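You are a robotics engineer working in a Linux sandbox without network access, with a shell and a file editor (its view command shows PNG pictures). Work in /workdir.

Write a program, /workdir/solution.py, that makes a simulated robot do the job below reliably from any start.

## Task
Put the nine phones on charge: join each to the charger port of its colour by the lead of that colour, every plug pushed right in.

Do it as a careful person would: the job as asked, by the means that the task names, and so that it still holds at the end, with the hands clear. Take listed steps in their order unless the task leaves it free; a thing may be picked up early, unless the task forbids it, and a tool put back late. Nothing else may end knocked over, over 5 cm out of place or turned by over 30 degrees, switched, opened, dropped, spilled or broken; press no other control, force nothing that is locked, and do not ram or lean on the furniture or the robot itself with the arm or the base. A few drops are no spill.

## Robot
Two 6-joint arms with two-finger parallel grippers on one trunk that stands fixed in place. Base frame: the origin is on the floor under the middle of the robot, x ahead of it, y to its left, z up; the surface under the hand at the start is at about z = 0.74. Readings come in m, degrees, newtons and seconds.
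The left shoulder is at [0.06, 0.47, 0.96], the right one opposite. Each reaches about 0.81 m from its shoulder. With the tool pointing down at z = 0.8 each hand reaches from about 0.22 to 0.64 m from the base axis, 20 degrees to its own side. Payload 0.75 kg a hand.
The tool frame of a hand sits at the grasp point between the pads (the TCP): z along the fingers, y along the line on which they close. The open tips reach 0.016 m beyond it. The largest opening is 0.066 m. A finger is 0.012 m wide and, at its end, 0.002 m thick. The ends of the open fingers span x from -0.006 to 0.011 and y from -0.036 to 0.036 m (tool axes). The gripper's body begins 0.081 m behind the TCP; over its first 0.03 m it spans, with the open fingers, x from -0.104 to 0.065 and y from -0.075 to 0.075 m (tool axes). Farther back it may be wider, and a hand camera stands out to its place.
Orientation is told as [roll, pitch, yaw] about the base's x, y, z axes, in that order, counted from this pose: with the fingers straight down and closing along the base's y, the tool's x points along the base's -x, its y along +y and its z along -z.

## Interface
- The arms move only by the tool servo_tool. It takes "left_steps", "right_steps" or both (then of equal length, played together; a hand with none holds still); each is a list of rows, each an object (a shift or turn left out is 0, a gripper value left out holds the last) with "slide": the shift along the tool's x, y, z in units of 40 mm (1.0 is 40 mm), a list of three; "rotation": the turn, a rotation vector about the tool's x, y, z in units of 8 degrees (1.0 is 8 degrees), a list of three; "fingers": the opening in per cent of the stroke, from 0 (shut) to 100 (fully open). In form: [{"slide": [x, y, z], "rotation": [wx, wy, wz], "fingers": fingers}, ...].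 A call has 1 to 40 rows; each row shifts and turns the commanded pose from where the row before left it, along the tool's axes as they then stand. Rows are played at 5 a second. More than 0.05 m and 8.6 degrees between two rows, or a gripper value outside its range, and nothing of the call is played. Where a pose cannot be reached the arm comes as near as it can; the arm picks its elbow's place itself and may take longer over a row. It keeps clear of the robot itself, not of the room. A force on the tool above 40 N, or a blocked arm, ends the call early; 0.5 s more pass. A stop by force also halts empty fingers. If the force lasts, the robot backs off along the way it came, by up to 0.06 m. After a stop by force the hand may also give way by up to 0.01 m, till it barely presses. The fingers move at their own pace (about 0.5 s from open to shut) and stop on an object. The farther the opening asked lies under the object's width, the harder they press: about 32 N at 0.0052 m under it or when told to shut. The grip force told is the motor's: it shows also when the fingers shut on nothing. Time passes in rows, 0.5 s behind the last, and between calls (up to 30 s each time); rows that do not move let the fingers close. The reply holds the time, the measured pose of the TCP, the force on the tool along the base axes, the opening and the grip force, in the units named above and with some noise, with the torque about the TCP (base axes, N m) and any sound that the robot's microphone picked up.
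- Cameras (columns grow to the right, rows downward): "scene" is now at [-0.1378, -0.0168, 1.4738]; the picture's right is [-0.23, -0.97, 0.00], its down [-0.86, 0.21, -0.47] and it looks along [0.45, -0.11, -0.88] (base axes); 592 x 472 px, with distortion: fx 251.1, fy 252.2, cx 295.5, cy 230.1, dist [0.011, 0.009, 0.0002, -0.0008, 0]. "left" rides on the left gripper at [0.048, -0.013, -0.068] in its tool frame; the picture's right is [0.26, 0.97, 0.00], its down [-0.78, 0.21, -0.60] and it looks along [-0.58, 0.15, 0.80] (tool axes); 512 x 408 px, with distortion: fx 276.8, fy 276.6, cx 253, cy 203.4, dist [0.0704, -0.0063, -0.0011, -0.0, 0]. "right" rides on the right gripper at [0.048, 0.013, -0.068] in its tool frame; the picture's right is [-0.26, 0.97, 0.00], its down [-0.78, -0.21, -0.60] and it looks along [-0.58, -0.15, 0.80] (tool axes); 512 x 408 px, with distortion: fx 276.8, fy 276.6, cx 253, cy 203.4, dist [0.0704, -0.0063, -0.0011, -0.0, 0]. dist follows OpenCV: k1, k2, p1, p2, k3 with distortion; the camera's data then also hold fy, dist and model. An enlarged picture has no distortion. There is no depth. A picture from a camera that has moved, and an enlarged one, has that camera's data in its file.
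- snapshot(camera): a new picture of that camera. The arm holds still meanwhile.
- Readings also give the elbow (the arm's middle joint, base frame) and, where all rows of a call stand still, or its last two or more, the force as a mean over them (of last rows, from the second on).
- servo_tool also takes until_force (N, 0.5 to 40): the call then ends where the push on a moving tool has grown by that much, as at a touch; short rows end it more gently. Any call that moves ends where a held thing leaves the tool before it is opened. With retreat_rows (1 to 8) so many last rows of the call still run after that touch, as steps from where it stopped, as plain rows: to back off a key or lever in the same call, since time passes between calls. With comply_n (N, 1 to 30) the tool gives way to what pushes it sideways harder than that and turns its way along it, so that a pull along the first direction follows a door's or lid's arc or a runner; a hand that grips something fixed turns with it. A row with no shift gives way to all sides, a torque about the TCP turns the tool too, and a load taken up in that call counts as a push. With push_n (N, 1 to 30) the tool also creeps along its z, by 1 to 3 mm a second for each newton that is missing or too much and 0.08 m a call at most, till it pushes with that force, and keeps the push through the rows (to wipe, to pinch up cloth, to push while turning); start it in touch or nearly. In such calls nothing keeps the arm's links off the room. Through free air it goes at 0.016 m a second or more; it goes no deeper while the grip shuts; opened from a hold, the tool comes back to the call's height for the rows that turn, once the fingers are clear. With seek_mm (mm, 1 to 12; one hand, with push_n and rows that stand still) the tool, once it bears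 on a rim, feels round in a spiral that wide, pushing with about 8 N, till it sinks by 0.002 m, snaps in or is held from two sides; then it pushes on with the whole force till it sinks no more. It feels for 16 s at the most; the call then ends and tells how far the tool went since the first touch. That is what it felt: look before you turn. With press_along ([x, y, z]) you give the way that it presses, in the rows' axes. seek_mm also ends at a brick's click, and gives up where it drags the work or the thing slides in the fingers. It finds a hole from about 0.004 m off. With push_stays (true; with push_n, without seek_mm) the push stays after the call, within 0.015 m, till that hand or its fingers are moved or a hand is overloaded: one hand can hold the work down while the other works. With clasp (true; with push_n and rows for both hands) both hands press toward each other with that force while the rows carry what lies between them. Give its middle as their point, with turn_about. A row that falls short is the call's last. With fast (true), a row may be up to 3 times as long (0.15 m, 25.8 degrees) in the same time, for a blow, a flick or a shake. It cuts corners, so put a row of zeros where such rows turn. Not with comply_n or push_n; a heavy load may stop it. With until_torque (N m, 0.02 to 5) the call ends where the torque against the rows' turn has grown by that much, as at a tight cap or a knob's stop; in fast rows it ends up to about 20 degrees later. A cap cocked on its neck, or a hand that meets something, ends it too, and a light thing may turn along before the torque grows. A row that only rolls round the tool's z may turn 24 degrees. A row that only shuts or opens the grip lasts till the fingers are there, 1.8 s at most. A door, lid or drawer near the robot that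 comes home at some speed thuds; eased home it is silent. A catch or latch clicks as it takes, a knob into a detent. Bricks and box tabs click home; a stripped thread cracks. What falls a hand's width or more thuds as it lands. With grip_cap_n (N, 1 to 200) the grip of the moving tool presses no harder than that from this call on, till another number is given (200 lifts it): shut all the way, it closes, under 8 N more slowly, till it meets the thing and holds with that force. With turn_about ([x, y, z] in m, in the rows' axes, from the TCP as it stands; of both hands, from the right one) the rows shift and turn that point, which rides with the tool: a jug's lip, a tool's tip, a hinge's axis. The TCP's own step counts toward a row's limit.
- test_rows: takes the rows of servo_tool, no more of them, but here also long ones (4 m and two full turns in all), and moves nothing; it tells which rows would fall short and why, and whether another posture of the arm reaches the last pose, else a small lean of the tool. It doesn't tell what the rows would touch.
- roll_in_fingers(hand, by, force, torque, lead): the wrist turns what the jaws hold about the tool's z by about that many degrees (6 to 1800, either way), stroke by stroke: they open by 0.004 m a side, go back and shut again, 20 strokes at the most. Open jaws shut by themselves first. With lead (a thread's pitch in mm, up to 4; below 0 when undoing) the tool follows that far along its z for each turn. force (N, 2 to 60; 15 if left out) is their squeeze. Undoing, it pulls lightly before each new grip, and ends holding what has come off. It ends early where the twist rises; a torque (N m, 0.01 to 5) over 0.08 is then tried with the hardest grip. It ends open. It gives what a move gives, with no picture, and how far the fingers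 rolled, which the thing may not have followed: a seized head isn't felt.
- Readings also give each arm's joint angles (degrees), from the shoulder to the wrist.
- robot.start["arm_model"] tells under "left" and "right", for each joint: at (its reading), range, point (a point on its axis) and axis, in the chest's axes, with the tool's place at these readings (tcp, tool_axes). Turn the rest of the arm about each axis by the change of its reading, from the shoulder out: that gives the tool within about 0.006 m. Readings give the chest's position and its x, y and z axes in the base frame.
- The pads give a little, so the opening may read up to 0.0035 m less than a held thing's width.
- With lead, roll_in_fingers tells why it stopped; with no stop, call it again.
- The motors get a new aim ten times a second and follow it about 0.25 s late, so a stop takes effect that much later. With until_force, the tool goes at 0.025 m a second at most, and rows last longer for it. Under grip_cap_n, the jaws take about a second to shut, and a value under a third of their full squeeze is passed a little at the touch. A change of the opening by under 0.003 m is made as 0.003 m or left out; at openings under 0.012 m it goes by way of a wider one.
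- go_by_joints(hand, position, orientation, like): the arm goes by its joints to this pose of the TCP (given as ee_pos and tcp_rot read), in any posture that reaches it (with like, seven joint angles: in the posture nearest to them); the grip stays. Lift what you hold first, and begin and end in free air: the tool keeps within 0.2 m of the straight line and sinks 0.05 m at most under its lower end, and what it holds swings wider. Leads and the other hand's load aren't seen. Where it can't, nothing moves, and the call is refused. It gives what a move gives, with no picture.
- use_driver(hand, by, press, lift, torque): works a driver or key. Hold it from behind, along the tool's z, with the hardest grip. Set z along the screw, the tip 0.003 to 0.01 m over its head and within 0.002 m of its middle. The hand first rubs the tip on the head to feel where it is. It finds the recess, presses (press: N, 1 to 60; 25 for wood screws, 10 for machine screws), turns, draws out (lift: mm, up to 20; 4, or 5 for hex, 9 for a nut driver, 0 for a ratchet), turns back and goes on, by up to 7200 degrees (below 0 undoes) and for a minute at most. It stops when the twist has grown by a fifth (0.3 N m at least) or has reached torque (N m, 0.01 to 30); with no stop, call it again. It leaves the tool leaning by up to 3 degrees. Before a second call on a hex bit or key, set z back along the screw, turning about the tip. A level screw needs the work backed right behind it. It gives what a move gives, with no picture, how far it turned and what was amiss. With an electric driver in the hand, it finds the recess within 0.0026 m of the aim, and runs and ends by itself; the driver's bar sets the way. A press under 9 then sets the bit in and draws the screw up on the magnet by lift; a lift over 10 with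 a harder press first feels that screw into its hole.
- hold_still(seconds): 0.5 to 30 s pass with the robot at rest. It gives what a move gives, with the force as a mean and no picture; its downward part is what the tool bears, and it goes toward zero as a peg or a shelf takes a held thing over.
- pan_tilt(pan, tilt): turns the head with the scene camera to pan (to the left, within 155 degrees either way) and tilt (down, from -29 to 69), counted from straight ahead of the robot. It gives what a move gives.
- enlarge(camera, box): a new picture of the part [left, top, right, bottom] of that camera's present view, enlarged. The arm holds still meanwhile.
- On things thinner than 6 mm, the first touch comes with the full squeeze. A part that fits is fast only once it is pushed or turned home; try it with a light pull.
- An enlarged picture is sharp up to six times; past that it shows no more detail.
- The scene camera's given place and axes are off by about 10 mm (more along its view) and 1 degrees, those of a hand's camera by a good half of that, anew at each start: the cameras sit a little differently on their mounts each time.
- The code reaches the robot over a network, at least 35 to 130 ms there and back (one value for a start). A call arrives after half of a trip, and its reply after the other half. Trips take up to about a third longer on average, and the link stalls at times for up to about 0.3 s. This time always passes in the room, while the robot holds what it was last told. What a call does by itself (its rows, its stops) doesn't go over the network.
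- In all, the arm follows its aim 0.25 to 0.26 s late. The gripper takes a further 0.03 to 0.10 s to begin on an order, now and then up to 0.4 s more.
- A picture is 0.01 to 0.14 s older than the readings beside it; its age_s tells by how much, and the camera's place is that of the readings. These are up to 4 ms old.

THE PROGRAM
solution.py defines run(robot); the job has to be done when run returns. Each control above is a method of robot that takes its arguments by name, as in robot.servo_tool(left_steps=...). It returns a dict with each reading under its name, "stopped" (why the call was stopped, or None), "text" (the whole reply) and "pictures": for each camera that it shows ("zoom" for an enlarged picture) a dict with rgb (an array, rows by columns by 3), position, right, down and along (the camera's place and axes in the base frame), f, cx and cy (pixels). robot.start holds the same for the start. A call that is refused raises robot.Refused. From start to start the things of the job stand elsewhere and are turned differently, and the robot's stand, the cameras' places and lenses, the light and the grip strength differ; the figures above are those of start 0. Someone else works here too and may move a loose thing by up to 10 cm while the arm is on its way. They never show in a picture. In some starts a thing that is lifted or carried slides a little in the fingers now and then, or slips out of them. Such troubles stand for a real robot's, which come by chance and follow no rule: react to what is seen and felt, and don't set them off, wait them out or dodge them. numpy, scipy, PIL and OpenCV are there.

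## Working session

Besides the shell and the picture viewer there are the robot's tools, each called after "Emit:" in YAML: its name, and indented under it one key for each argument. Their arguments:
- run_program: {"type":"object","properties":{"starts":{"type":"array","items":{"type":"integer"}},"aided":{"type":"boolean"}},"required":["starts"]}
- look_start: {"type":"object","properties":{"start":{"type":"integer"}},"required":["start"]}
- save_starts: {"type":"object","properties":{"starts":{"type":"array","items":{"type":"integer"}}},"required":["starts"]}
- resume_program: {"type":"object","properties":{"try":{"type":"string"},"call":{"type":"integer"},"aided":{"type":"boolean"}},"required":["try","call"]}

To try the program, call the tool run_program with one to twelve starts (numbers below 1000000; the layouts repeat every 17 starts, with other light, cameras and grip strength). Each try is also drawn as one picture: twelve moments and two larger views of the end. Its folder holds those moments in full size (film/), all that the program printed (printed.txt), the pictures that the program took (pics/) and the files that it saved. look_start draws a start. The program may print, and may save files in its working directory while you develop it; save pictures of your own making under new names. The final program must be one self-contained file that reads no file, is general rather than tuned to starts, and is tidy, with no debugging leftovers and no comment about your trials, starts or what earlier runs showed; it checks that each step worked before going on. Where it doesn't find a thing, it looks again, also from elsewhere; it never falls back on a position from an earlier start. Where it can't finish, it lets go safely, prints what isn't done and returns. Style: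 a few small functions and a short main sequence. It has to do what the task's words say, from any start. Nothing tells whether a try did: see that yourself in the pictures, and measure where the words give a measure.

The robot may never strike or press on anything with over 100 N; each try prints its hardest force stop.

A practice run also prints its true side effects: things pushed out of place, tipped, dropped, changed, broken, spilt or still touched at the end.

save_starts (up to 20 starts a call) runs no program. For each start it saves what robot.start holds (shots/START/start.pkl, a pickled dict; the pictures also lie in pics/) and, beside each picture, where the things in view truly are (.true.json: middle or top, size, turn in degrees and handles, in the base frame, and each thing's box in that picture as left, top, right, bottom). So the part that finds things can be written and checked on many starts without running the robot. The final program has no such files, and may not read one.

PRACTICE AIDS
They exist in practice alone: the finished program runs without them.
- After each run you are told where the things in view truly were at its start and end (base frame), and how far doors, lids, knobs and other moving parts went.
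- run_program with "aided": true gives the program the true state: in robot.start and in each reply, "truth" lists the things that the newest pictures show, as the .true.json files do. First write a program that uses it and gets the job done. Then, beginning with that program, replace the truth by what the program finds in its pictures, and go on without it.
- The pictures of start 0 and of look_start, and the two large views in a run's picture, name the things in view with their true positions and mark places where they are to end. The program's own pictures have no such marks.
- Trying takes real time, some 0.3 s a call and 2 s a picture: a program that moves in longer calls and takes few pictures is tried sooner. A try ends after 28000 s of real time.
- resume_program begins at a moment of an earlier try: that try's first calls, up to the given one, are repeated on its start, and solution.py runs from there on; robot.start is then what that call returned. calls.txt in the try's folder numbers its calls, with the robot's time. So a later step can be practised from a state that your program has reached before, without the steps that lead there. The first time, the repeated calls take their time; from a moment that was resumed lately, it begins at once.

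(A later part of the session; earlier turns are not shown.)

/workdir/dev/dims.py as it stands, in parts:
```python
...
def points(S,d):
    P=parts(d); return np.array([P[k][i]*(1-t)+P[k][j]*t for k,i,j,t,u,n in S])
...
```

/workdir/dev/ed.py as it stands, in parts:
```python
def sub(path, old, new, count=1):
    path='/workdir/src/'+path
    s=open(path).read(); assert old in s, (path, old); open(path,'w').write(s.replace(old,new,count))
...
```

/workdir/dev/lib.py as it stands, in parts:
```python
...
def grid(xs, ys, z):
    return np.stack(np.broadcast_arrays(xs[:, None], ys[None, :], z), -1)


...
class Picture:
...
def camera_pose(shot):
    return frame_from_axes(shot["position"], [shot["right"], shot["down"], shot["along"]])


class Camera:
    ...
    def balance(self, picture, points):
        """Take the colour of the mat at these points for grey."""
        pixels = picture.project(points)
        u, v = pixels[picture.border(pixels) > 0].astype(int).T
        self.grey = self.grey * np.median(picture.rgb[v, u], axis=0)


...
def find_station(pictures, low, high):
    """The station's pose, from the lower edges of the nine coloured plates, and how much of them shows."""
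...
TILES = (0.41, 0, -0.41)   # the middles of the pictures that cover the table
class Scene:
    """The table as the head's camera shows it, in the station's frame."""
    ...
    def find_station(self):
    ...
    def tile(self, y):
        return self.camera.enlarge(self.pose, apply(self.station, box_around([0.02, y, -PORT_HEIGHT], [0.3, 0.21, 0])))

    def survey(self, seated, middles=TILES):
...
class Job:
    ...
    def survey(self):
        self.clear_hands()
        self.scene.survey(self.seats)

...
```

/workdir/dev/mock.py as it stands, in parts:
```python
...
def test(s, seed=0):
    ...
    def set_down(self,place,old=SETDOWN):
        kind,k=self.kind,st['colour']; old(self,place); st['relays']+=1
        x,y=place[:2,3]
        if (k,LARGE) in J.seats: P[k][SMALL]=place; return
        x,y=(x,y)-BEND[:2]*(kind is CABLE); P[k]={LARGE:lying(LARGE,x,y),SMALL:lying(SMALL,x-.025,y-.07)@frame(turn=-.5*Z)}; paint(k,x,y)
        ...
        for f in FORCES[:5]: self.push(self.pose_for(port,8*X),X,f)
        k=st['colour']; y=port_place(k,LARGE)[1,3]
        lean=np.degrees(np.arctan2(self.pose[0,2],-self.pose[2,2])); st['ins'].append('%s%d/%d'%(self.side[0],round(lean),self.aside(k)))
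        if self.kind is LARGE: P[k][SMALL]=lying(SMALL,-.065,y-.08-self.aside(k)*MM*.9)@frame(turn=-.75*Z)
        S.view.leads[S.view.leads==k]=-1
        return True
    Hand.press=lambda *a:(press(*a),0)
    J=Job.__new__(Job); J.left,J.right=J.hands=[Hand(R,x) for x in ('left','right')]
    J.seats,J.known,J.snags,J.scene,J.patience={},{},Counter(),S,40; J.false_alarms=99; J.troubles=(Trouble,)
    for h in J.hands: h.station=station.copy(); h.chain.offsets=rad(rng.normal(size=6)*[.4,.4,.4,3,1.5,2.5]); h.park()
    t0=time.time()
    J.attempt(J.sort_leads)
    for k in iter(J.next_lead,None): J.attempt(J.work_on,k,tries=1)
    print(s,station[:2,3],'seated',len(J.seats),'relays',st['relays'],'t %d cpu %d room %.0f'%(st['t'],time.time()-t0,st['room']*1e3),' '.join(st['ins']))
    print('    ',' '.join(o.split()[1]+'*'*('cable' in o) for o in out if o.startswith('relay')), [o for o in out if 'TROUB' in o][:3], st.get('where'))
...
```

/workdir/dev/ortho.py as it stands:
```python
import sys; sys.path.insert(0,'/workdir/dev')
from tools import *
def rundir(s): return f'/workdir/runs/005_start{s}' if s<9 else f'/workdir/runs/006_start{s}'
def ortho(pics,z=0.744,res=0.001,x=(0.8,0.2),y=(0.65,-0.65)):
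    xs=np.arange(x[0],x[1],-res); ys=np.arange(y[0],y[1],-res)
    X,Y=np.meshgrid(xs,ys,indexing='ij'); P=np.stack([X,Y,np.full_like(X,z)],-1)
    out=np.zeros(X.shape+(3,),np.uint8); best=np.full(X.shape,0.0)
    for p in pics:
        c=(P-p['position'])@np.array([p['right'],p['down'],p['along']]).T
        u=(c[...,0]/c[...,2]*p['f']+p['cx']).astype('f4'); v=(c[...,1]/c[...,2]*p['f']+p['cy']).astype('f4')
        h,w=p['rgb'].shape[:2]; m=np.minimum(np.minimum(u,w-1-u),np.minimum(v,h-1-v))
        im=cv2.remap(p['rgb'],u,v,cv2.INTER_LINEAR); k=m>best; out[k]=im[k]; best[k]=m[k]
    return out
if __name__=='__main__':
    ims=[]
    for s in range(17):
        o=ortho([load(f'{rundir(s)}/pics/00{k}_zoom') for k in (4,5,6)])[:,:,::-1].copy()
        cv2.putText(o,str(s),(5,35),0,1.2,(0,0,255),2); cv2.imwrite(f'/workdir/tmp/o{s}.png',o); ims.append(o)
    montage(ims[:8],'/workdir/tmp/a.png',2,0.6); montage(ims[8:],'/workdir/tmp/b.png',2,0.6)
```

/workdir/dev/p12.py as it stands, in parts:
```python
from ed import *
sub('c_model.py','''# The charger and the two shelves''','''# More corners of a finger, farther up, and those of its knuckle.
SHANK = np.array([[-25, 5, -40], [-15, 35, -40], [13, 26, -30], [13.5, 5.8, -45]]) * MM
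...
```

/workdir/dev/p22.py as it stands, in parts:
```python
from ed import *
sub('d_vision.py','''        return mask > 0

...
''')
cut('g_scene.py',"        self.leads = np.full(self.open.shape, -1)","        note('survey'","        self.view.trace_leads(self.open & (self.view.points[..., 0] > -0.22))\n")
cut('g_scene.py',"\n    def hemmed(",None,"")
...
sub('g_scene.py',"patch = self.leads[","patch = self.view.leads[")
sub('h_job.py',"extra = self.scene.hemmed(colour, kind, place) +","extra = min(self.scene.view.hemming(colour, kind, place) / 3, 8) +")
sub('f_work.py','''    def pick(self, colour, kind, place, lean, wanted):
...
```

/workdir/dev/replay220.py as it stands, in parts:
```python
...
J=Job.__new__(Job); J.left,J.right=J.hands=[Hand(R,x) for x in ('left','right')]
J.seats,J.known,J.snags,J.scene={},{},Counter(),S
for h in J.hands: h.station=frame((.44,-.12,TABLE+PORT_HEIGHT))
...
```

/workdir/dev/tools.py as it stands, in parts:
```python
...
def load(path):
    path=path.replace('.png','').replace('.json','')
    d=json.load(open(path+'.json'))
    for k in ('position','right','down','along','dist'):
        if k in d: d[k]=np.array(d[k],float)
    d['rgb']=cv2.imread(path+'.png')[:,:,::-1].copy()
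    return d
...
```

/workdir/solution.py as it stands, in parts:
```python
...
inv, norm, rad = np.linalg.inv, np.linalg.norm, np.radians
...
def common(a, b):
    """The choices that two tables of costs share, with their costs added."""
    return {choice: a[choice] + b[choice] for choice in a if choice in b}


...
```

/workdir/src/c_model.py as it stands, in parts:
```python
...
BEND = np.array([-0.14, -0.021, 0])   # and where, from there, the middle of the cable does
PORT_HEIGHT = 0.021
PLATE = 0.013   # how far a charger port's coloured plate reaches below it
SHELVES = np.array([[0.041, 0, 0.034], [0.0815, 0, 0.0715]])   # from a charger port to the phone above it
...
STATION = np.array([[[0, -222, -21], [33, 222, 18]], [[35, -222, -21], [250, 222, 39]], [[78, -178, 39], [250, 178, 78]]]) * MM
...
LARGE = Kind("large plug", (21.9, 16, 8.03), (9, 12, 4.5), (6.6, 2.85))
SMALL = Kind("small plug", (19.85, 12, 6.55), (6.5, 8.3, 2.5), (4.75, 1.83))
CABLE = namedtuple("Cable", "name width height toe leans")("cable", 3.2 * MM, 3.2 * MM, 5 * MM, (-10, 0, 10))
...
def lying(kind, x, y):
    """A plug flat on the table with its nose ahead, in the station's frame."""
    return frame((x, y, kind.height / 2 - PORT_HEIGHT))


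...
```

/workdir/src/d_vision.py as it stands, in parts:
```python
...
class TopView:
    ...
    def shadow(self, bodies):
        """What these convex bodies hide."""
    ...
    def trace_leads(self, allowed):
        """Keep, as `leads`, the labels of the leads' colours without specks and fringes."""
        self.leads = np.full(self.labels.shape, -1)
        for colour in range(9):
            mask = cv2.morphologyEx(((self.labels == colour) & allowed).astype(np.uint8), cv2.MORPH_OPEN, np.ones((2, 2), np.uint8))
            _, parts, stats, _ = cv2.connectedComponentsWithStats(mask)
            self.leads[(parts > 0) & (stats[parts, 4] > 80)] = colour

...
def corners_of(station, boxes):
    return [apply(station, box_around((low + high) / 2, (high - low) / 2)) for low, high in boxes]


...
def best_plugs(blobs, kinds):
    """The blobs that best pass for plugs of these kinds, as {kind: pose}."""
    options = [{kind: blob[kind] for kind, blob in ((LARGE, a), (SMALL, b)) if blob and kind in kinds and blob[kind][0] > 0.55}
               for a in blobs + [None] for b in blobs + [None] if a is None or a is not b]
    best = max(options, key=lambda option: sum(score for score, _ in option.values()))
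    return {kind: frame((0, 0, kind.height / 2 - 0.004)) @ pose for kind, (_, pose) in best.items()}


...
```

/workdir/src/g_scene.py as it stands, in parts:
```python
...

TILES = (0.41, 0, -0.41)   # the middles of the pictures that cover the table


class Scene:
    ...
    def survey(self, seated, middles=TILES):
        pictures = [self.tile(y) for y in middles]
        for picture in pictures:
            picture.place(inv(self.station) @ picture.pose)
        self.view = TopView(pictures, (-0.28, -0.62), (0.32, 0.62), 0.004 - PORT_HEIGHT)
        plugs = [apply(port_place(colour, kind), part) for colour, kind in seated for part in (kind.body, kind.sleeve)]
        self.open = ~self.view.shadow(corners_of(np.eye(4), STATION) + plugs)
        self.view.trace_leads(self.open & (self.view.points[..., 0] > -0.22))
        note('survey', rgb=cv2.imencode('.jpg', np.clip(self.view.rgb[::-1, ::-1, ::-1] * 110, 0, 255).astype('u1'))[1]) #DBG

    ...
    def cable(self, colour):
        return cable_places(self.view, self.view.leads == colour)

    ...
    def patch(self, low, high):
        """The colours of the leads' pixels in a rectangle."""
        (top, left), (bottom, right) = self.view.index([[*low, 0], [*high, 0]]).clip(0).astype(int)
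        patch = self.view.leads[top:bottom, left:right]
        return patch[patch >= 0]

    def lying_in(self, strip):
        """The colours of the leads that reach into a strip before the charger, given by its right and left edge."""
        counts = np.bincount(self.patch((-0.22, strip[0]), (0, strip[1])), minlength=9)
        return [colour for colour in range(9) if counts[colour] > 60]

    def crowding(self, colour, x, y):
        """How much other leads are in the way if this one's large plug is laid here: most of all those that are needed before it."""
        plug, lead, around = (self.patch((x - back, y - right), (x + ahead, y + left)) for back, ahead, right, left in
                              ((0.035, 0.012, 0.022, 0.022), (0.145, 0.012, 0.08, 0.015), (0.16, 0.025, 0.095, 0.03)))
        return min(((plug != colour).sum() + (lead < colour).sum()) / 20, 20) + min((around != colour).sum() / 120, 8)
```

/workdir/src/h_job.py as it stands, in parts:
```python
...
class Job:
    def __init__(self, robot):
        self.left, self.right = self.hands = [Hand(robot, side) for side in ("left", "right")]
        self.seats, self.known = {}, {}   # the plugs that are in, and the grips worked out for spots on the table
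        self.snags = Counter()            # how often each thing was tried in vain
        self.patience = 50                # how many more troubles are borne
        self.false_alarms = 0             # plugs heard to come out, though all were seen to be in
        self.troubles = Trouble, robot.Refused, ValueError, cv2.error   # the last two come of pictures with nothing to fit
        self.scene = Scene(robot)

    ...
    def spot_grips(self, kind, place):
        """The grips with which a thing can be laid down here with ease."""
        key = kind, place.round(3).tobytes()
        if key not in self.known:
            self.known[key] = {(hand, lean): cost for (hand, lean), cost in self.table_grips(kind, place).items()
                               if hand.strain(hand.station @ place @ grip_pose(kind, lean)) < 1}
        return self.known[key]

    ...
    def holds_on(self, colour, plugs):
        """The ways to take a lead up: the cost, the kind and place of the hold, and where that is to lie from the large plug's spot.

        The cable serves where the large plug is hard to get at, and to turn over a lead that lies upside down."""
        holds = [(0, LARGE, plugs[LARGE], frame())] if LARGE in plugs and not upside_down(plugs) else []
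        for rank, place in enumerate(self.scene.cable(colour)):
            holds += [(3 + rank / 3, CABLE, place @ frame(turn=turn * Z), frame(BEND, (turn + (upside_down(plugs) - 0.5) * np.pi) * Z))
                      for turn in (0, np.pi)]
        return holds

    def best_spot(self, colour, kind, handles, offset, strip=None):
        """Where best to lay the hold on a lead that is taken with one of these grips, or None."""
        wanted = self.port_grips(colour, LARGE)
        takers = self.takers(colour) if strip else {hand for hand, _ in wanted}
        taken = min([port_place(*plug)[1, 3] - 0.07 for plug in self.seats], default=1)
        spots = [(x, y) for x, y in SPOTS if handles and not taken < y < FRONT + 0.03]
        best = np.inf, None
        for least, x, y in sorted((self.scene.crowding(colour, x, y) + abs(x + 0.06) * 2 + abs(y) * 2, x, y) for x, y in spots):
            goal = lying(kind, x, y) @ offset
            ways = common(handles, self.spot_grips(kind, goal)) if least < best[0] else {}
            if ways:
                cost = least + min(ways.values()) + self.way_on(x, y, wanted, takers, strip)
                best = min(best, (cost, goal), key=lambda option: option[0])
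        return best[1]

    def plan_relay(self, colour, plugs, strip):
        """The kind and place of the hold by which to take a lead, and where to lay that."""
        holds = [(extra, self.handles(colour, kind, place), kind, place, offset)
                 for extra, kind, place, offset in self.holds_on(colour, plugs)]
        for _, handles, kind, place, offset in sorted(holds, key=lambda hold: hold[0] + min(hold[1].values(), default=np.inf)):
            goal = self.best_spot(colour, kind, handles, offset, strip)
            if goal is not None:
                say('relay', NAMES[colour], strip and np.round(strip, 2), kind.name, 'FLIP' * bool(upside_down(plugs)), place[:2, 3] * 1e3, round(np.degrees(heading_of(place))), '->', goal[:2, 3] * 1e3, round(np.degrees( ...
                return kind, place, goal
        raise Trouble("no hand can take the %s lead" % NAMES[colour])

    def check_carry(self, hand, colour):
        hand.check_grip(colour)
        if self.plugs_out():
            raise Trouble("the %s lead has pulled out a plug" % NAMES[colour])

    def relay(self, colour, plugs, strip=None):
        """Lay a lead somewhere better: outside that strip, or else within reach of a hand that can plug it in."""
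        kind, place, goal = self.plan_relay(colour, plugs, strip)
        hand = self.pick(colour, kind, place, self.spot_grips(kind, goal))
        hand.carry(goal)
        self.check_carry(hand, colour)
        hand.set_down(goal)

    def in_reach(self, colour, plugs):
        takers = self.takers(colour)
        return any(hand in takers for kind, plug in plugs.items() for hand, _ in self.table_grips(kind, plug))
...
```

```bash
cd /workdir/dev; cat > p23.py <<'EOF'
from ed import *
sub('c_model.py', "PORT_HEIGHT = 0.021\n", "LENGTH = 0.36  # a lead's two plugs lie no farther apart\nPORT_HEIGHT = 0.021\n")
sub('d_vision.py', '''    """The blobs that best pass for plugs of these kinds, as {kind: pose}."""''', '''    """The blobs that best pass for one lead's plugs of these kinds, as {kind: pose}."""''')
sub('d_vision.py', '''    best = max(options, key=lambda option''', '''    options = [option for option in options if len(option) < 2 or norm((option[LARGE][1] - option[SMALL][1])[:2, 3]) < LENGTH]
    best = max(options, key=lambda option''')
sub('g_scene.py', '''        self.open = ~self.view.shadow(corners_of(np.eye(4), STATION) + plugs)
        self.view.trace_leads(self.open & (self.view.points[..., 0] > -0.22))
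''', '''        self.open = ~self.view.shadow(corners_of(np.eye(4), STATION) + plugs) & (self.view.points[..., 0] > NEAR)
        self.view.trace_leads(self.open)
''')
sub('g_scene.py', "cover the table\n", "cover the table\nNEAR = -0.22               # farther than this before the charger, the robot's own body may show\n")
sub('g_scene.py', "self.patch((-0.22, strip[0])", "self.patch((NEAR, strip[0])")
sub('h_job.py', '''        The cable serves where the large plug is hard to get at, and to turn over a lead that lies upside down."""
''', '''        The cable serves where the large plug is hard to get at, and to turn over a lead that lies upside down.
        It is taken in the middle, and after each failure nearer to its ends."""
''')
sub('h_job.py', '''        for rank, place in enumerate(self.scene.cable(colour)):
            holds += [(3 + rank / 3, CABLE,''', '''        places = list(self.scene.cable(colour))
        for index, place in enumerate(places):
            rank = (index - 3 * self.snags[colour, CABLE]) % len(places)
            holds += [(3 + rank / 3, CABLE,''')
sub('h_job.py', '''        self.patience = 50 ''', '''        self.laid = []                    # where the lead in work was laid to get a better grip on it
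        self.patience = 50 ''')
sub('h_job.py', '''        best = np.inf, None
        for least, x, y in sorted((self.scene.crowding(colour, x, y) + abs(x + 0.06) * 2 + abs(y) * 2, x, y) for x, y in spots):
''', '''        best = np.inf, None
        for least, x, y in sorted((self.spot_cost(colour, x, y), x, y) for x, y in spots):
''')
sub('h_job.py', '''                best = min(best, (cost, goal), key=lambda option: option[0])
        return best[1]
''', '''                best = min(best, (cost, (x, y)), key=lambda option: option[0])
        return best[1]
''')
sub('h_job.py', '''        """Where best to lay the hold on a lead that is taken with one of these grips, or None."""''', '''        """The best spot for a lead that is taken with one of these grips, or None."""''')
sub('h_job.py', '''            goal = lying(kind, x, y) @ offset
            ways = common(handles, self.spot_grips(kind, goal)) if least < best[0] else {}
''', '''            ways = common(handles, self.spot_grips(kind, lying(kind, x, y) @ offset)) if least < best[0] else {}
''')
sub('h_job.py', '''    def best_spot(self''', '''    def spot_cost(self, colour, x, y):
        """What counts against a spot: other leads, its distance, and that this lead was laid about there to no avail."""
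        repeats = sum(lead == colour and np.hypot(x - a, y - b) < 0.07 for lead, a, b in self.laid)
        return self.scene.crowding(colour, x, y) + 2 * (abs(x + 0.06) + abs(y) + repeats)

    def best_spot(self''')
sub('h_job.py', '''            goal = self.best_spot(colour, kind, handles, offset, strip)
            if goal is not None:
''', '''            spot = self.best_spot(colour, kind, handles, offset, strip)
            if spot is not None:
                goal = lying(kind, *spot) @ offset #DBG
''')
sub('h_job.py', '''                return kind, place, goal
''', '''                return kind, place, spot, lying(kind, *spot) @ offset
''')
sub('h_job.py', '''"""The kind and place of the hold by which to take a lead, and where to lay that."""''', '''"""The kind and place of the hold by which to take a lead, the lead's new spot, and where the hold then lies."""''')
sub('h_job.py', '''        kind, place, goal = self.plan_relay(colour, plugs, strip)''', '''        kind, place, spot, goal = self.plan_relay(colour, plugs, strip)''')
sub('h_job.py', '''        self.check_carry(hand, colour)
        hand.set_down(goal)
''', '''        self.check_carry(hand, colour)
        hand.set_down(goal)
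        if strip is None:
            self.laid.append((colour, *spot))
''')
sub('h_job.py', "# where the lead in work was laid to get a better grip on it", "# the leads that were laid anew for a better grip, with their spots")
EOF
python p23.py && cd .. && ./build.sh final && cd dev && sed -i 's/J.seats,J.known,J.snags,J.scene,J.patience=/J.laid=[]; J.seats,J.known,J.snags,J.scene,J.patience=/' mock.py && sed -i 's/^J.seats,J.known/J.laid=[]; J.seats,J.known/' replay220.py && python replay220.py 954 978 998 1022 1045 1067 1090 2>&1 | grep -v blob; diff ../old/solution_045.py ../solution.py
```

```text
[8, 9, 10, 11, 53, 54, 55, 56]
[ 0.41 -0.12  0.76]
wanted {10: np.float64(2.0), 20: np.float64(1.0), 25: np.float64(0.6), 30: np.float64(0.2), 35: np.float64(0.5), 40: np.float64(1.0), 45: np.float64(1.5), 50: np.float64(2.0)}
954 {'large plug': (array([ 237.71, -277.28]), -12), 'small plug': (array([ 213.6 , -342.96]), -30)} upside False
   handles {10: np.float64(1.8), 20: np.float64(0.8), 25: np.float64(0.6), 30: np.float64(0.6), 35: np.float64(0.9)}
relay white None large plug  [ 237.71 -277.28] -12 -> [ -90. -195.] 0
978 {'large plug': (array([ 232.89, -318.14]), -6), 'small plug': (array([ 240.44, -290.07]), -18)} upside True
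   handles {10: np.float64(1.1), 20: np.float64(0.4), 25: np.float64(0.2), 30: np.float64(0.1), 35: np.float64(1.6)}
relay white None cable FLIP [ 106.06 -281.16] -104 -> [ 100. -306.] 90
998 {'large plug': (array([ 232.89, -318.14]), -6), 'small plug': (array([ 241.44, -290.07]), -18)} upside True
   handles {10: np.float64(1.1), 20: np.float64(0.4), 25: np.float64(0.2), 30: np.float64(0.1), 35: np.float64(1.6)}
relay white None cable FLIP [ 107.03 -281.65] -101 -> [ 100. -306.] 90
1022 {'large plug': (array([ 241.95, -281.  ]), 0), 'small plug': (array([ 231.44, -301.93]), 18)} upside False
   handles {10: np.float64(1.8), 20: np.float64(0.4), 25: np.float64(0.2), 30: np.float64(0.1), 35: np.float64(1.8)}
relay white None large plug  [ 241.95 -281.  ] 0 -> [ -90. -195.] 0
1045 {'large plug': (array([ 232.95, -282.  ]), 0), 'small plug': (array([ 243.87, -314.96]), 6)} upside False
   handles {10: np.float64(1.2), 20: np.float64(0.4), 25: np.float64(0.2), 30: np.float64(0.1), 35: np.float64(2.1)}
relay white None large plug  [ 232.95 -282.  ] 0 -> [ -90. -180.] 0
1067 {'large plug': (array([ 231.95, -291.  ]), 0), 'small plug': (array([ 245.71, -311.94]), 12)} upside False
   handles {10: np.float64(1.1), 20: np.float64(0.4), 25: np.float64(0.2), 30: np.float64(0.1), 35: np.float64(2.2)}
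relay white None large plug  [ 231.95 -291.  ] 0 -> [ -90. -180.] 0
1090 {'large plug': (array([  48.72, -333.71]), -102), 'small plug': (array([ -18.29, -314.94]), 12)} upside False
   handles {-20: np.float64(2.4), -10: np.float64(1.9), 0: np.float64(1.4), 10: np.float64(0.9), 20: np.float64(0.7), 25: np.float64(0.8)}
relay white None large plug  [  48.72 -333.71] -102 -> [ 240. -285.] 0
324a325
> LENGTH = 0.36  # a lead's two plugs lie no farther apart
684c685
<     """The blobs that best pass for plugs of these kinds, as {kind: pose}."""
---
>     """The blobs that best pass for one lead's plugs of these kinds, as {kind: pose}."""
686a688
>     options = [option for option in options if len(option) < 2 or norm((option[LARGE][1] - option[SMALL][1])[:2, 3]) < LENGTH]
1247a1250
> NEAR = -0.22               # farther than this before the charger, the robot's own body may show
1277,1278c1280,1281
<         self.open = ~self.view.shadow(corners_of(np.eye(4), STATION) + plugs)
<         self.view.trace_leads(self.open & (self.view.points[..., 0] > -0.22))
---
>         self.open = ~self.view.shadow(corners_of(np.eye(4), STATION) + plugs) & (self.view.points[..., 0] > NEAR)
>         self.view.trace_leads(self.open)
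1304c1307
<         counts = np.bincount(self.patch((-0.22, strip[0]), (0, strip[1])), minlength=9)
---
>         counts = np.bincount(self.patch((NEAR, strip[0]), (0, strip[1])), minlength=9)
1337a1341
>         self.laid = []                    # the leads that were laid anew for a better grip, with their spots
1456c1460,1461
<         The cable serves where the large plug is hard to get at, and to turn over a lead that lies upside down."""
---
>         The cable serves where the large plug is hard to get at, and to turn over a lead that lies upside down.
>         It is taken in the middle, and after each failure nearer to its ends."""
1458c1463,1465
<         for rank, place in enumerate(self.scene.cable(colour)):
---
>         places = list(self.scene.cable(colour))
>         for index, place in enumerate(places):
>             rank = (index - 3 * self.snags[colour, CABLE]) % len(places)
1462a1470,1474
>     def spot_cost(self, colour, x, y):
>         """What counts against a spot: other leads, its distance, and that this lead was laid about there to no avail."""
>         repeats = sum(lead == colour and np.hypot(x - a, y - b) < 0.07 for lead, a, b in self.laid)
>         return self.scene.crowding(colour, x, y) + 2 * (abs(x + 0.06) + abs(y) + repeats)
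> 
1464c1476
<         """Where best to lay the hold on a lead that is taken with one of these grips, or None."""
---
>         """The best spot for a lead that is taken with one of these grips, or None."""
1470,1472c1482,1483
<         for least, x, y in sorted((self.scene.crowding(colour, x, y) + abs(x + 0.06) * 2 + abs(y) * 2, x, y) for x, y in spots):
<             goal = lying(kind, x, y) @ offset
<             ways = common(handles, self.spot_grips(kind, goal)) if least < best[0] else {}
---
>         for least, x, y in sorted((self.spot_cost(colour, x, y), x, y) for x, y in spots):
>             ways = common(handles, self.spot_grips(kind, lying(kind, x, y) @ offset)) if least < best[0] else {}
1475c1486
<                 best = min(best, (cost, goal), key=lambda option: option[0])
---
>                 best = min(best, (cost, (x, y)), key=lambda option: option[0])
1479c1490
<         """The kind and place of the hold by which to take a lead, and where to lay that."""
---
>         """The kind and place of the hold by which to take a lead, the lead's new spot, and where the hold then lies."""
1483,1485c1494,1496
<             goal = self.best_spot(colour, kind, handles, offset, strip)
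<             if goal is not None:
<                 return kind, place, goal
---
>             spot = self.best_spot(colour, kind, handles, offset, strip)
>             if spot is not None:
>                 return kind, place, spot, lying(kind, *spot) @ offset
1495c1506
<         kind, place, goal = self.plan_relay(colour, plugs, strip)
---
>         kind, place, spot, goal = self.plan_relay(colour, plugs, strip)
1499a1511,1512
>         if strip is None:
>             self.laid.append((colour, *spot))
```

```bash
cd /workdir/dev; cat > cmp_plugs.py <<'EOF'
import sys, numpy as np, importlib
from tools import load
from ortho import rundir
def plugs(lib,s):
    shots=[load(f'{rundir(s)}/pics/00{k}_zoom') for k in (4,5,6)]
    c=lib.Camera(None,'scene',shots[1]); c.balance(lib.Picture(shots[1],lib.camera_pose(shots[1]),c.grey),lib.grid(np.arange(.3,.42,.004),np.arange(-.2,.2,.004),lib.TABLE))
    S=lib.Scene.__new__(lib.Scene); S.tile=lambda y: lib.Picture(shots[lib.TILES.index(y)],lib.camera_pose(shots[lib.TILES.index(y)]),c.grey)
    S.station=lib.find_station([S.tile(y) for y in lib.TILES],(.3,-.5),(.7,.5))[1]; S.survey(set())
    return {(k,kind.name):p[:2,3] for k in range(9) for kind,p in S.plugs(k,[lib.LARGE,lib.SMALL]).items()}
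import lib, lib_old
for s in map(int,sys.argv[1:]):
    a,b=plugs(lib_old,s),plugs(lib,s)
    print(s,len(a),len(b),'minx %.3f'%min(v[0] for v in b.values()),[(k,a.get(k),b.get(k)) for k in set(a)|set(b) if k not in a or k not in b or np.abs(a[k]-b[k]).max()>1e-3])
EOF
(python cmp_plugs.py 0 1 2 3 4 5 6 7 8 & python cmp_plugs.py 9 10 11 12 13 14 15 16; wait) 2>&1 | tail -20
```

```text
9 18 18 minx -0.163 []
10 18 18 minx -0.148 []
11 18 18 minx -0.180 []
12 18 18 minx -0.163 []
13 18 18 minx -0.146 []
14 18 18 minx -0.174 []
15 18 18 minx -0.150 []
16 18 18 minx -0.118 []
0 18 18 minx -0.145 []
1 18 18 minx -0.134 []
2 18 18 minx -0.126 []
3 18 18 minx -0.126 []
4 17 17 minx -0.164 []
5 18 18 minx -0.117 []
6 18 18 minx -0.171 []
7 18 18 minx -0.117 []
8 18 18 minx -0.134 []
```

```bash
cd /workdir/dev; (python mock.py 16 3 & python mock.py 4 5; wait) 2>&1 | cut -c1-250; python unused.py; cd ..; awk 'length>140' solution.py | wc -l; cp solution.py old/solution_047.py; cp -r src old/src_047
```

```text
4 [0.48 0.03] seated 18 relays 8 t 833 cpu 21 room 0 l10/40 l25/40 l30/40 l25/40 l10/40 l30/40 l30/40 l30/40 r30/40 l30/40 r10/40 r35/40 r30/40 r30/40 r30/40 r30/40 r30/40 r30/40
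     pink white orange orange teal teal blue green [] {('push', 'press', 'left', 'large plug', 10, 'st'): [-13.0, 175.0, 11.0, np.float64(1.0)], ('let_go', 'push_in', 'left', 'large plug', 10, 'st'): [20.0, 189.0, 26.0, np.float64(2.0)], ('push', 'pr
5 [ 0.48 -0.06] seated 18 relays 7 t 806 cpu 18 room 0 l30/40 l30/40 l30/40 l30/40 r30/40 l30/40 r25/40 r35/40 r30/40 r30/40 r25/40 r30/40 r10/40 r30/40 r30/40 r30/40 r30/40 r30/40
     white orange orange teal teal blue yellow [] {('push', 'press', 'left', 'large plug', 30, 'st'): [-4.0, 181.0, 13.0, np.float64(0.9)], ('let_go', 'push_in', 'left', 'large plug', 30, 'st'): [20.0, 197.0, 23.0, np.float64(0.2)], ('push', 'press',
16 [ 0.44 -0.12] seated 18 relays 8 t 828 cpu 22 room 0 l30/40 l30/40 r10/40 l30/22 r30/40 r30/40 r20/40 r30/40 r10/40 r30/40 r30/40 r30/40 r20/40 r30/40 r30/40 r30/40 r30/40 r30/40
     yellow yellow orange orange teal teal white purple [] {('push', 'press', 'left', 'large plug', 30, 'st'): [-6.0, 180.0, 11.0, np.float64(2.4)], ('let_go', 'push_in', 'left', 'large plug', 30, 'st'): [28.0, 201.0, 21.0, np.float64(0.0)], ('push',
3 [0.48 0.03] seated 18 relays 8 t 832 cpu 20 room 0 l30/40 l20/40 l30/40 l25/40 l10/40 l30/40 l30/40 l30/40 r30/40 l30/40 r20/40 r35/40 r10/40 r30/40 r30/40 r30/40 r10/40 r30/40
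     white orange orange teal teal blue green pink [] {('push', 'press', 'left', 'large plug', 30, 'st'): [-5.0, 179.0, 15.0, np.float64(1.7)], ('let_go', 'push_in', 'left', 'large plug', 30, 'st'): [10.0, 187.0, 24.0, np.float64(1.1)], ('push', 'pre
long fit_outline 23
long fit_plug 25
undefined {'tries'}
0
```

Emit:
run_program:
  starts: [237,224,225,226]

```text
start 237: the program ran to its end; ended at 1328 s after 1209 calls; force stops 0; side effects: none; picture: runs/047_start237/film.png
truly, at the start (base frame, m): red charging lead middle [0.235, 0.187, 0.742]; red large plug middle [0.316, 0.187, 0.744], turned -105.0 degrees; red small plug middle [0.304, 0.147, 0.743], turned -105.0 degrees; blue charging lead middle [0.378, -0.44, 0.742]; blue large plug middle [0.455, -0.414, 0.744], turned -86.0 degrees; blue small plug middle [0.456, -0.456, 0.743], turned -86.0 degrees; yellow charging lead middle [0.268, 0.329, 0.742]; yellow large plug middle [0.347, 0.309, 0.744], turned -119.0 degrees; yellow small plug middle [0.325, 0.274, 0.743], turned -119.0 degrees; green charging lead middle [0.447, -0.511, 0.742]; green large plug middle [0.519, -0.473, 0.744], turned -77.0 degrees; green small plug middle [0.526, -0.515, 0.743], turned -77.0 degrees; pink charging lead middle [0.315, -0.414, 0.743]; pink large plug middle [0.394, -0.388, 0.744], turned -85.0 degrees; pink small plug middle [0.391, -0.432, 0.744], turned -86.0 degrees; orange charging lead middle [0.58, 0.164, 0.742]
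truly, at the end (base frame, m): red charging lead middle [0.372, 0.03, 0.774]; red large plug middle [0.42, 0.052, 0.762], turned -90.0 degrees; red small plug middle [0.46, 0.052, 0.797], turned -90.0 degrees; blue charging lead middle [0.405, -0.006, 0.792]; blue large plug middle [0.42, 0.009, 0.762], turned -90.0 degrees; blue small plug middle [0.5, 0.009, 0.835], turned -90.0 degrees; yellow charging lead middle [0.376, -0.055, 0.761]; yellow large plug middle [0.42, -0.034, 0.762], turned -90.0 degrees; yellow small plug middle [0.46, -0.035, 0.796], turned -90.0 degrees; green charging lead middle [0.403, -0.091, 0.793]; green large plug middle [0.42, -0.077, 0.762], turned -90.0 degrees; green small plug middle [0.5, -0.077, 0.835], turned -90.0 degrees; pink charging lead middle [0.37, -0.139, 0.775]; pink large plug middle [0.42, -0.12, 0.762], turned -90.0 degrees; pink small plug middle [0.46, -0.12, 0.797], turned -90.0 degrees; orange charging lead middle [0.398, -0.174, 0.8]
Trouble: the orange large plug sits badly in the fingers.

start 224: the program ran to its end; ended at 1163 s after 1111 calls; force stops 1, the hardest at 40 N; side effects: none; picture: runs/047_start224/film.png
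truly, at the start (base frame, m): red charging lead middle [0.351, 0.195, 0.742]; red large plug middle [0.43, 0.214, 0.744], turned -92.0 degrees; red small plug middle [0.427, 0.172, 0.743], turned -92.0 degrees; blue charging lead middle [0.427, -0.264, 0.742]; blue large plug middle [0.508, -0.273, 0.744], turned -111.0 degrees; blue small plug middle [0.491, -0.311, 0.743], turned -111.0 degrees; yellow charging lead middle [0.363, 0.411, 0.742]; yellow large plug middle [0.445, 0.414, 0.744], turned -103.0 degrees; yellow small plug middle [0.433, 0.374, 0.743], turned -103.0 degrees; green charging lead middle [0.589, -0.353, 0.742]; green large plug middle [0.67, -0.367, 0.744], turned -115.0 degrees; green small plug middle [0.65, -0.405, 0.743], turned -115.0 degrees; pink charging lead middle [0.292, -0.208, 0.742]; pink large plug middle [0.345, -0.145, 0.744], turned -55.0 degrees; pink small plug middle [0.367, -0.181, 0.743], turned -55.0 degrees; orange charging lead middle [0.514, 0.304, 0.742]
truly, at the end (base frame, m): red charging lead middle [0.421, 0.181, 0.773]; red large plug middle [0.47, 0.202, 0.762], turned -90.0 degrees; red small plug middle [0.51, 0.202, 0.797], turned -90.0 degrees; blue charging lead middle [0.454, 0.146, 0.793]; blue large plug middle [0.47, 0.159, 0.762], turned -90.0 degrees; blue small plug middle [0.55, 0.159, 0.835], turned -90.0 degrees; yellow charging lead middle [0.422, 0.094, 0.771]; yellow large plug middle [0.47, 0.116, 0.762], turned -90.0 degrees; yellow small plug middle [0.51, 0.116, 0.797], turned -90.0 degrees; green charging lead middle [0.454, 0.058, 0.788]; green large plug middle [0.47, 0.073, 0.762], turned -90.0 degrees; pink charging lead middle [0.421, 0.009, 0.771]; pink large plug middle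 [0.469, 0.03, 0.762], turned -90.0 degrees; orange charging lead middle [0.457, -0.025, 0.789]; orange large plug middle [0.47, -0.013, 0.762], turned -90.0 degrees; orange small plug middle [0.55, -0.013, 0.835], turned -90.0 degrees
Trouble: a pose is out of the right arm's reach.

start 225: the program ran to its end; ended at 1231 s after 1120 calls; force stops 0; side effects: none; picture: runs/047_start225/film.png
truly, at the start (base frame, m): red charging lead middle [0.245, 0.325, 0.742]; red large plug middle [0.325, 0.309, 0.744], turned -116.0 degrees; red small plug middle [0.305, 0.273, 0.743], turned -116.0 degrees; blue charging lead middle [0.412, -0.247, 0.742]; blue large plug middle [0.493, -0.258, 0.744], turned -112.0 degrees; blue small plug middle [0.475, -0.296, 0.743], turned -112.0 degrees; yellow charging lead middle [0.367, 0.459, 0.742]; yellow large plug middle [0.445, 0.486, 0.744], turned -86.0 degrees; yellow small plug middle [0.446, 0.444, 0.743], turned -86.0 degrees; green charging lead middle [0.533, -0.423, 0.742]; green large plug middle [0.589, -0.364, 0.744], turned -58.0 degrees; green small plug middle [0.609, -0.401, 0.743], turned -58.0 degrees; pink charging lead middle [0.351, -0.136, 0.742]; pink large plug middle [0.432, -0.126, 0.744], turned -98.0 degrees; pink small plug middle [0.424, -0.167, 0.743], turned -98.0 degrees; orange charging lead middle [0.668, 0.33, 0.742]
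truly, at the end (base frame, m): red charging lead middle [0.422, 0.18, 0.77]; red large plug middle [0.469, 0.202, 0.762], turned -90.0 degrees; red small plug middle [0.51, 0.202, 0.797], turned -90.0 degrees; blue charging lead middle [0.455, 0.145, 0.792]; blue large plug middle [0.469, 0.159, 0.762], turned -90.0 degrees; blue small plug middle [0.55, 0.159, 0.835], turned -90.0 degrees; yellow charging lead middle [0.421, 0.096, 0.771]; yellow large plug middle [0.469, 0.116, 0.762], turned -90.0 degrees; yellow small plug middle [0.51, 0.117, 0.797], turned -90.0 degrees; green charging lead middle [0.456, 0.059, 0.794]; green large plug middle [0.469, 0.073, 0.762], turned -90.0 degrees; green small plug middle [0.55, 0.074, 0.835], turned -90.0 degrees; pink charging lead middle [0.421, 0.009, 0.774]; pink large plug middle [0.47, 0.03, 0.762], turned -90.0 degrees; pink small plug middle [0.51, 0.03, 0.797], turned -90.0 degrees; orange charging lead middle [0.452, -0.029, 0.788]
Trouble: the left arm was stopped.

start 226: the program ran to its end; ended at 1143 s after 1100 calls; force stops 0; side effects: none; picture: runs/047_start226/film.png
truly, at the start (base frame, m): red charging lead middle [0.295, 0.07, 0.742]; red large plug middle [0.36, 0.121, 0.744], turned -67.0 degrees; red small plug middle [0.374, 0.081, 0.743], turned -67.0 degrees; blue charging lead middle [0.414, -0.357, 0.745]; blue large plug middle [0.489, -0.324, 0.744], turned -82.0 degrees; blue small plug middle [0.492, -0.366, 0.743], turned -82.0 degrees; yellow charging lead middle [0.306, 0.385, 0.742]; yellow large plug middle [0.385, 0.364, 0.744], turned -119.0 degrees; yellow small plug middle [0.362, 0.329, 0.743], turned -119.0 degrees; green charging lead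 middle [0.543, -0.387, 0.742]; green large plug middle [0.616, -0.349, 0.744], turned -77.0 degrees; green small plug middle [0.623, -0.391, 0.743], turned -77.0 degrees; pink charging lead middle [0.319, -0.285, 0.742]; pink large plug middle [0.394, -0.317, 0.744], turned -128.0 degrees; pink small plug middle [0.367, -0.349, 0.743], turned -128.0 degrees; orange charging lead middle [0.579, 0.187, 0.742]
truly, at the end (base frame, m): red charging lead middle [0.421, 0.084, 0.767]; red large plug middle [0.469, 0.102, 0.762], turned -90.0 degrees; red small plug middle [0.51, 0.102, 0.797], turned -90.0 degrees; blue charging lead middle [0.457, 0.045, 0.803]; blue large plug middle [0.47, 0.059, 0.762], turned -90.0 degrees; blue small plug middle [0.55, 0.059, 0.835], turned -90.0 degrees; yellow charging lead middle [0.422, -0.003, 0.768]; yellow large plug middle [0.47, 0.016, 0.762], turned -90.0 degrees; yellow small plug middle [0.51, 0.016, 0.797], turned -90.0 degrees; green charging lead middle [0.454, -0.041, 0.792]; green large plug middle [0.47, -0.027, 0.762], turned -90.0 degrees; green small plug middle [0.55, -0.027, 0.835], turned -90.0 degrees; pink charging lead middle [0.421, -0.091, 0.774]; pink large plug middle [0.47, -0.07, 0.762], turned -90.0 degrees; pink small plug middle [0.51, -0.07, 0.797], turned -90.0 degrees; orange charging lead middle [0.452, -0.127, 0.789]
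```

```bash
cd /workdir/dev; python endv.py 047; cat endv.py; ls ../runs/047_start224; for s in 237 224 225 226; do echo == $s; cat ../runs/047_start$s/printed.txt; done
```

```text
"""endv.py RUN [starts]: last head picture of the station, last hand picture and last film frame of each try"""
import sys, glob, json, cv2, numpy as np, os
rows=[]
for d in sorted(glob.glob(f'/workdir/runs/{sys.argv[1]}_start*')):
    if sys.argv[2:] and d.split('start')[-1] not in sys.argv[2:]: continue
    js=sorted(glob.glob(d+'/pics/*_zoom.json'),key=lambda f:int(os.path.basename(f).split('_')[0]))
    info=[(f,json.load(open(f))) for f in js[-80:]]
    head=[(f,j) for f,j in info if j['position'][2]>1.3][-2]
    f,j=head; im=cv2.imread(f[:-4]+'png')
    R=np.array([j['right'],j['down'],j['along']])
    hsv=cv2.cvtColor(im,cv2.COLOR_BGR2HSV)
    h,w=im.shape[:2]
    a=cv2.resize(im[int(h*.08):int(h*.68),int(w*.03):int(w*.97)],(840,460),interpolation=cv2.INTER_CUBIC)
    b=cv2.resize(cv2.imread(info[-1][0][:-4]+'png'),(340,230))
    fr=cv2.imread(sorted(glob.glob(d+'/film/*.png'))[-1]); c=cv2.resize(fr[100:270,190:450],(340,230),interpolation=cv2.INTER_CUBIC)
    row=np.hstack([a,np.vstack([b,c])]); cv2.putText(row,d.split('/')[-1],(5,22),0,.7,(0,255,255),2); rows.append(row)
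if len(rows)%2: rows.append(rows[0]*0)
out=np.vstack([np.hstack(rows[i:i+2]) for i in range(0,len(rows),2)])
cv2.imwrite('/workdir/tmp/end.png',cv2.resize(out,None,fx=.85,fy=.85,interpolation=cv2.INTER_AREA))
calls.txt
film
film.png
pics
printed.txt
solution.py
== 237
Trouble: the orange large plug sits badly in the fingers.
== 224
Trouble: a pose is out of the right arm's reach.
== 225
Trouble: the left arm was stopped.
== 226
```

View /workdir/tmp/end.png

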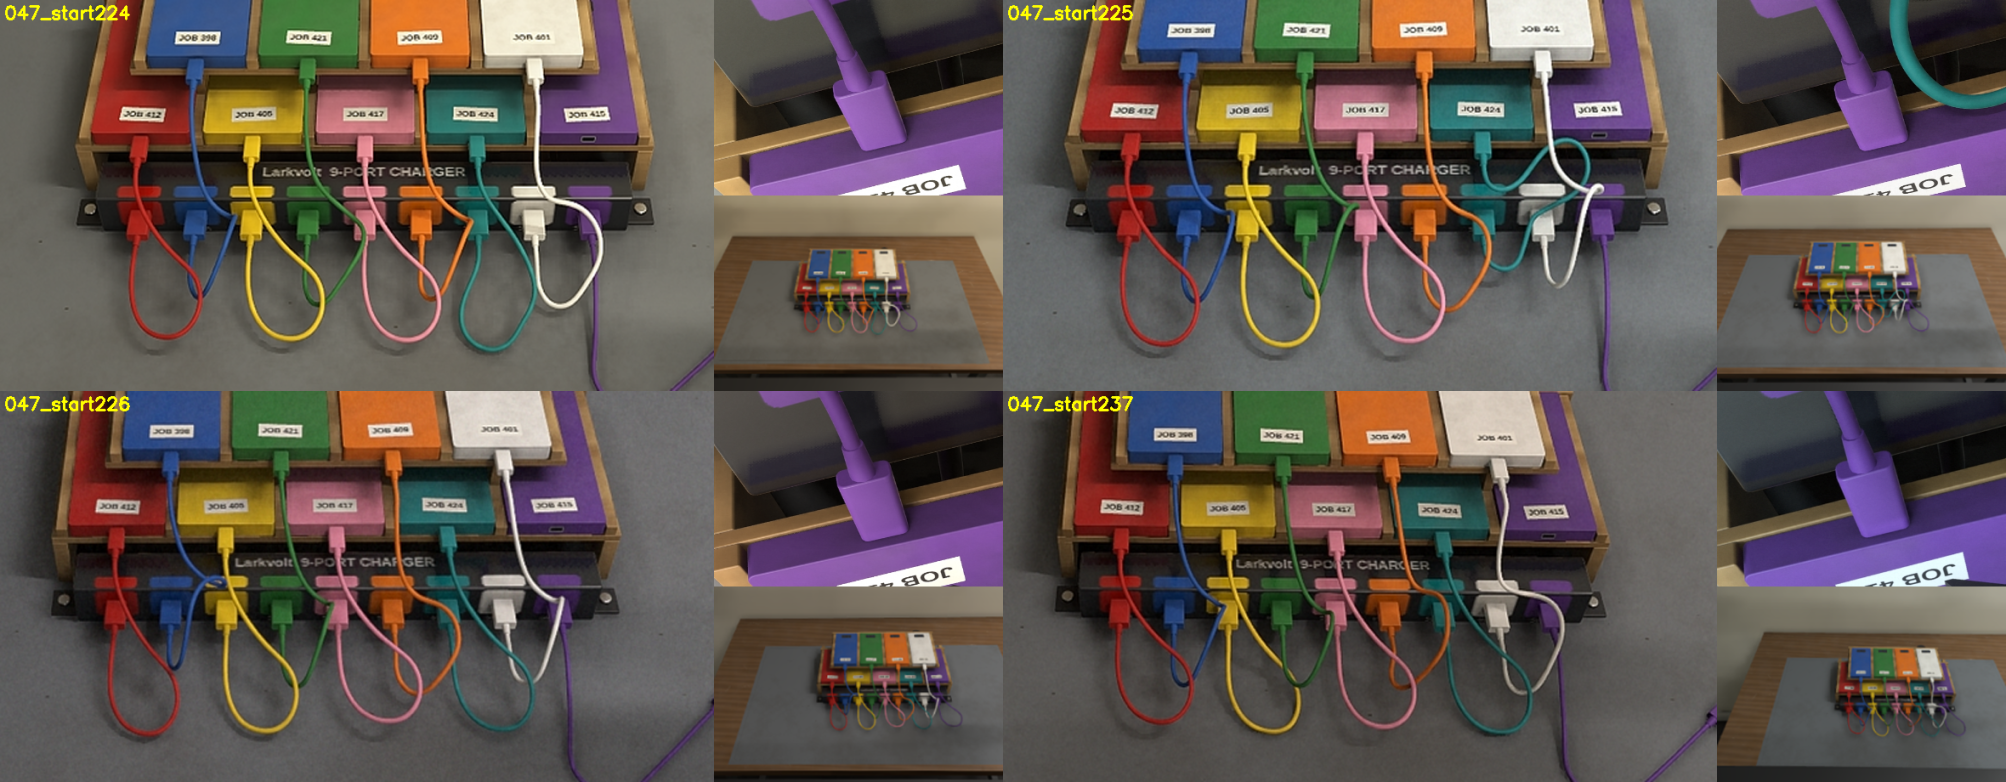

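```bash
cd /workdir; grep -n "was stopped" -B14 -A3 solution.py | sed -n 1,60p; head -3 runs/047_start225/calls.txt | cut -c1-250; for r in 047_start225 046_start222 047_start224; do echo == $r; grep -n -i -E "stop|left the|slip|thud|block" runs/$r/calls.txt | grep -v -i "until_force" | cut -c1-220 | head -8; done
```

```text
207-                step, last = difference(last, stop), stop
208-                rows.append({"slide": (step[:3] / 0.04).tolist(), "rotation": (step[3:] / rad(8)).tolist()})
209-        return rows
210-
211-    def play(self, path, opening=None):
212-        """Send the arm through these joint angles, one per row."""
213-        rows = self.rows(path)
214-        self.aim = path[-1]
215-        if opening is not None:
216-            rows[0]["fingers"] = min(100, opening / STROKE * 100)
217-        for first in range(0, len(rows), 40):
218-            reply = self.robot.servo_tool(**{self.side + "_steps": rows[first:first + 40]})
219-            self.read(reply)
220-            if reply["stopped"]:
221:                self.give_up("was stopped")
222-
223-    def reach(self, goal, near=None):
224-        q = self.chain.solve(goal) if near is None else self.chain.inverse(goal, near)
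1 2.4 s servo_tool
2 3.3 s go_by_joints
3 6.3 s servo_tool
== 047_start225
== 046_start222
== 047_start224
```

Emit:
run_program:
  starts: [227,228]

```text
start 227: the program ran to its end; ended at 1142 s after 1107 calls; force stops 4, the hardest at 40 N; side effects: none; picture: runs/048_start227/film.png
truly, at the start (base frame, m): red charging lead middle [0.281, 0.351, 0.742]; red large plug middle [0.362, 0.342, 0.744], turned -111.0 degrees; red small plug middle [0.345, 0.304, 0.743], turned -111.0 degrees; blue charging lead middle [0.449, -0.294, 0.742]; blue large plug middle [0.528, -0.272, 0.744], turned -89.0 degrees; blue small plug middle [0.526, -0.314, 0.743], turned -89.0 degrees; yellow charging lead middle [0.351, 0.383, 0.742]; yellow large plug middle [0.421, 0.415, 0.744], turned -70.0 degrees; yellow small plug middle [0.433, 0.374, 0.743], turned -70.0 degrees; green charging lead middle [0.625, -0.311, 0.742]; green large plug middle [0.706, -0.304, 0.744], turned -100.0 degrees; green small plug middle [0.697, -0.345, 0.743], turned -100.0 degrees; pink charging lead middle [0.234, -0.219, 0.741]; pink large plug middle [0.316, -0.214, 0.744], turned -102.0 degrees; pink small plug middle [0.305, -0.255, 0.743], turned -102.0 degrees; orange charging lead middle [0.565, 0.301, 0.742]
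truly, at the end (base frame, m): red charging lead middle [0.421, 0.181, 0.772]; red large plug middle [0.47, 0.202, 0.762], turned -90.0 degrees; red small plug middle [0.51, 0.202, 0.797], turned -90.0 degrees; blue charging lead middle [0.456, 0.144, 0.793]; blue large plug middle [0.47, 0.159, 0.762], turned -90.0 degrees; yellow charging lead middle [0.416, 0.112, 0.774]; yellow large plug middle [0.47, 0.116, 0.762], turned -90.0 degrees; yellow small plug middle [0.51, 0.116, 0.797], turned -90.0 degrees; green charging lead middle [0.457, 0.057, 0.792]; green large plug middle [0.47, 0.073, 0.762], turned -90.0 degrees; pink charging lead middle [0.419, 0.013, 0.776]; orange charging lead middle [0.45, -0.027, 0.791]; orange large plug middle [0.469, -0.012, 0.763], turned -95.0 degrees; orange small plug middle [0.55, -0.013, 0.835], turned -90.0 degrees; teal charging lead middle [0.422, -0.076, 0.766]; teal large plug middle [0.47, -0.056, 0.762], turned -90.0 degrees
Trouble: a pose is out of the right arm's reach.

start 228: the program ran to its end; ended at 1064 s after 999 calls; force stops 1, the hardest at 40 N; side effects: none; picture: runs/048_start228/film.png
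truly, at the start (base frame, m): red charging lead middle [0.341, 0.243, 0.742]; red large plug middle [0.421, 0.23, 0.744], turned -114.0 degrees; red small plug middle [0.402, 0.193, 0.743], turned -114.0 degrees; blue charging lead middle [0.502, -0.295, 0.742]; blue large plug middle [0.584, -0.292, 0.744], turned -103.0 degrees; blue small plug middle [0.573, -0.332, 0.743], turned -103.0 degrees; yellow charging lead middle [0.47, 0.376, 0.742]; yellow large plug middle [0.544, 0.411, 0.744], turned -79.0 degrees; green charging lead middle [0.435, -0.418, 0.742]; green large plug middle [0.498, -0.367, 0.744], turned -66.0 degrees; pink charging lead middle [0.333, -0.308, 0.742]; pink large plug middle [0.4, -0.261, 0.744], turned -70.0 degrees; pink small plug middle [0.412, -0.301, 0.743], turned -70.0 degrees; orange charging lead middle [0.555, 0.317, 0.742]; orange large plug middle [0.635, 0.301, 0.744], turned -116.0 degrees; orange small plug middle [0.615, 0.264, 0.743], turned -116.0 degrees
truly, at the end (base frame, m): red charging lead middle [0.421, 0.131, 0.772]; red large plug middle [0.47, 0.152, 0.762], turned -90.0 degrees; red small plug middle [0.51, 0.152, 0.797], turned -90.0 degrees; blue charging lead middle [0.456, 0.094, 0.794]; blue large plug middle [0.47, 0.109, 0.762], turned -90.0 degrees; yellow charging lead middle [0.421, 0.047, 0.769]; yellow large plug middle [0.47, 0.066, 0.762], turned -90.0 degrees; green charging lead middle [0.454, 0.009, 0.794]; green large plug middle [0.47, 0.023, 0.762], turned -90.0 degrees; pink charging lead middle [0.422, -0.042, 0.77]; pink large plug middle [0.47, -0.02, 0.762], turned -90.0 degrees; orange charging lead middle [0.455, -0.079, 0.789]; orange large plug middle [0.469, -0.063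, 0.762], turned -90.0 degrees; orange small plug middle [0.55, -0.063, 0.835], turned -90.0 degrees; teal charging lead middle [0.426, -0.126, 0.761]; teal large plug middle [0.47, -0.106, 0.762], turned -90.0 degrees
```

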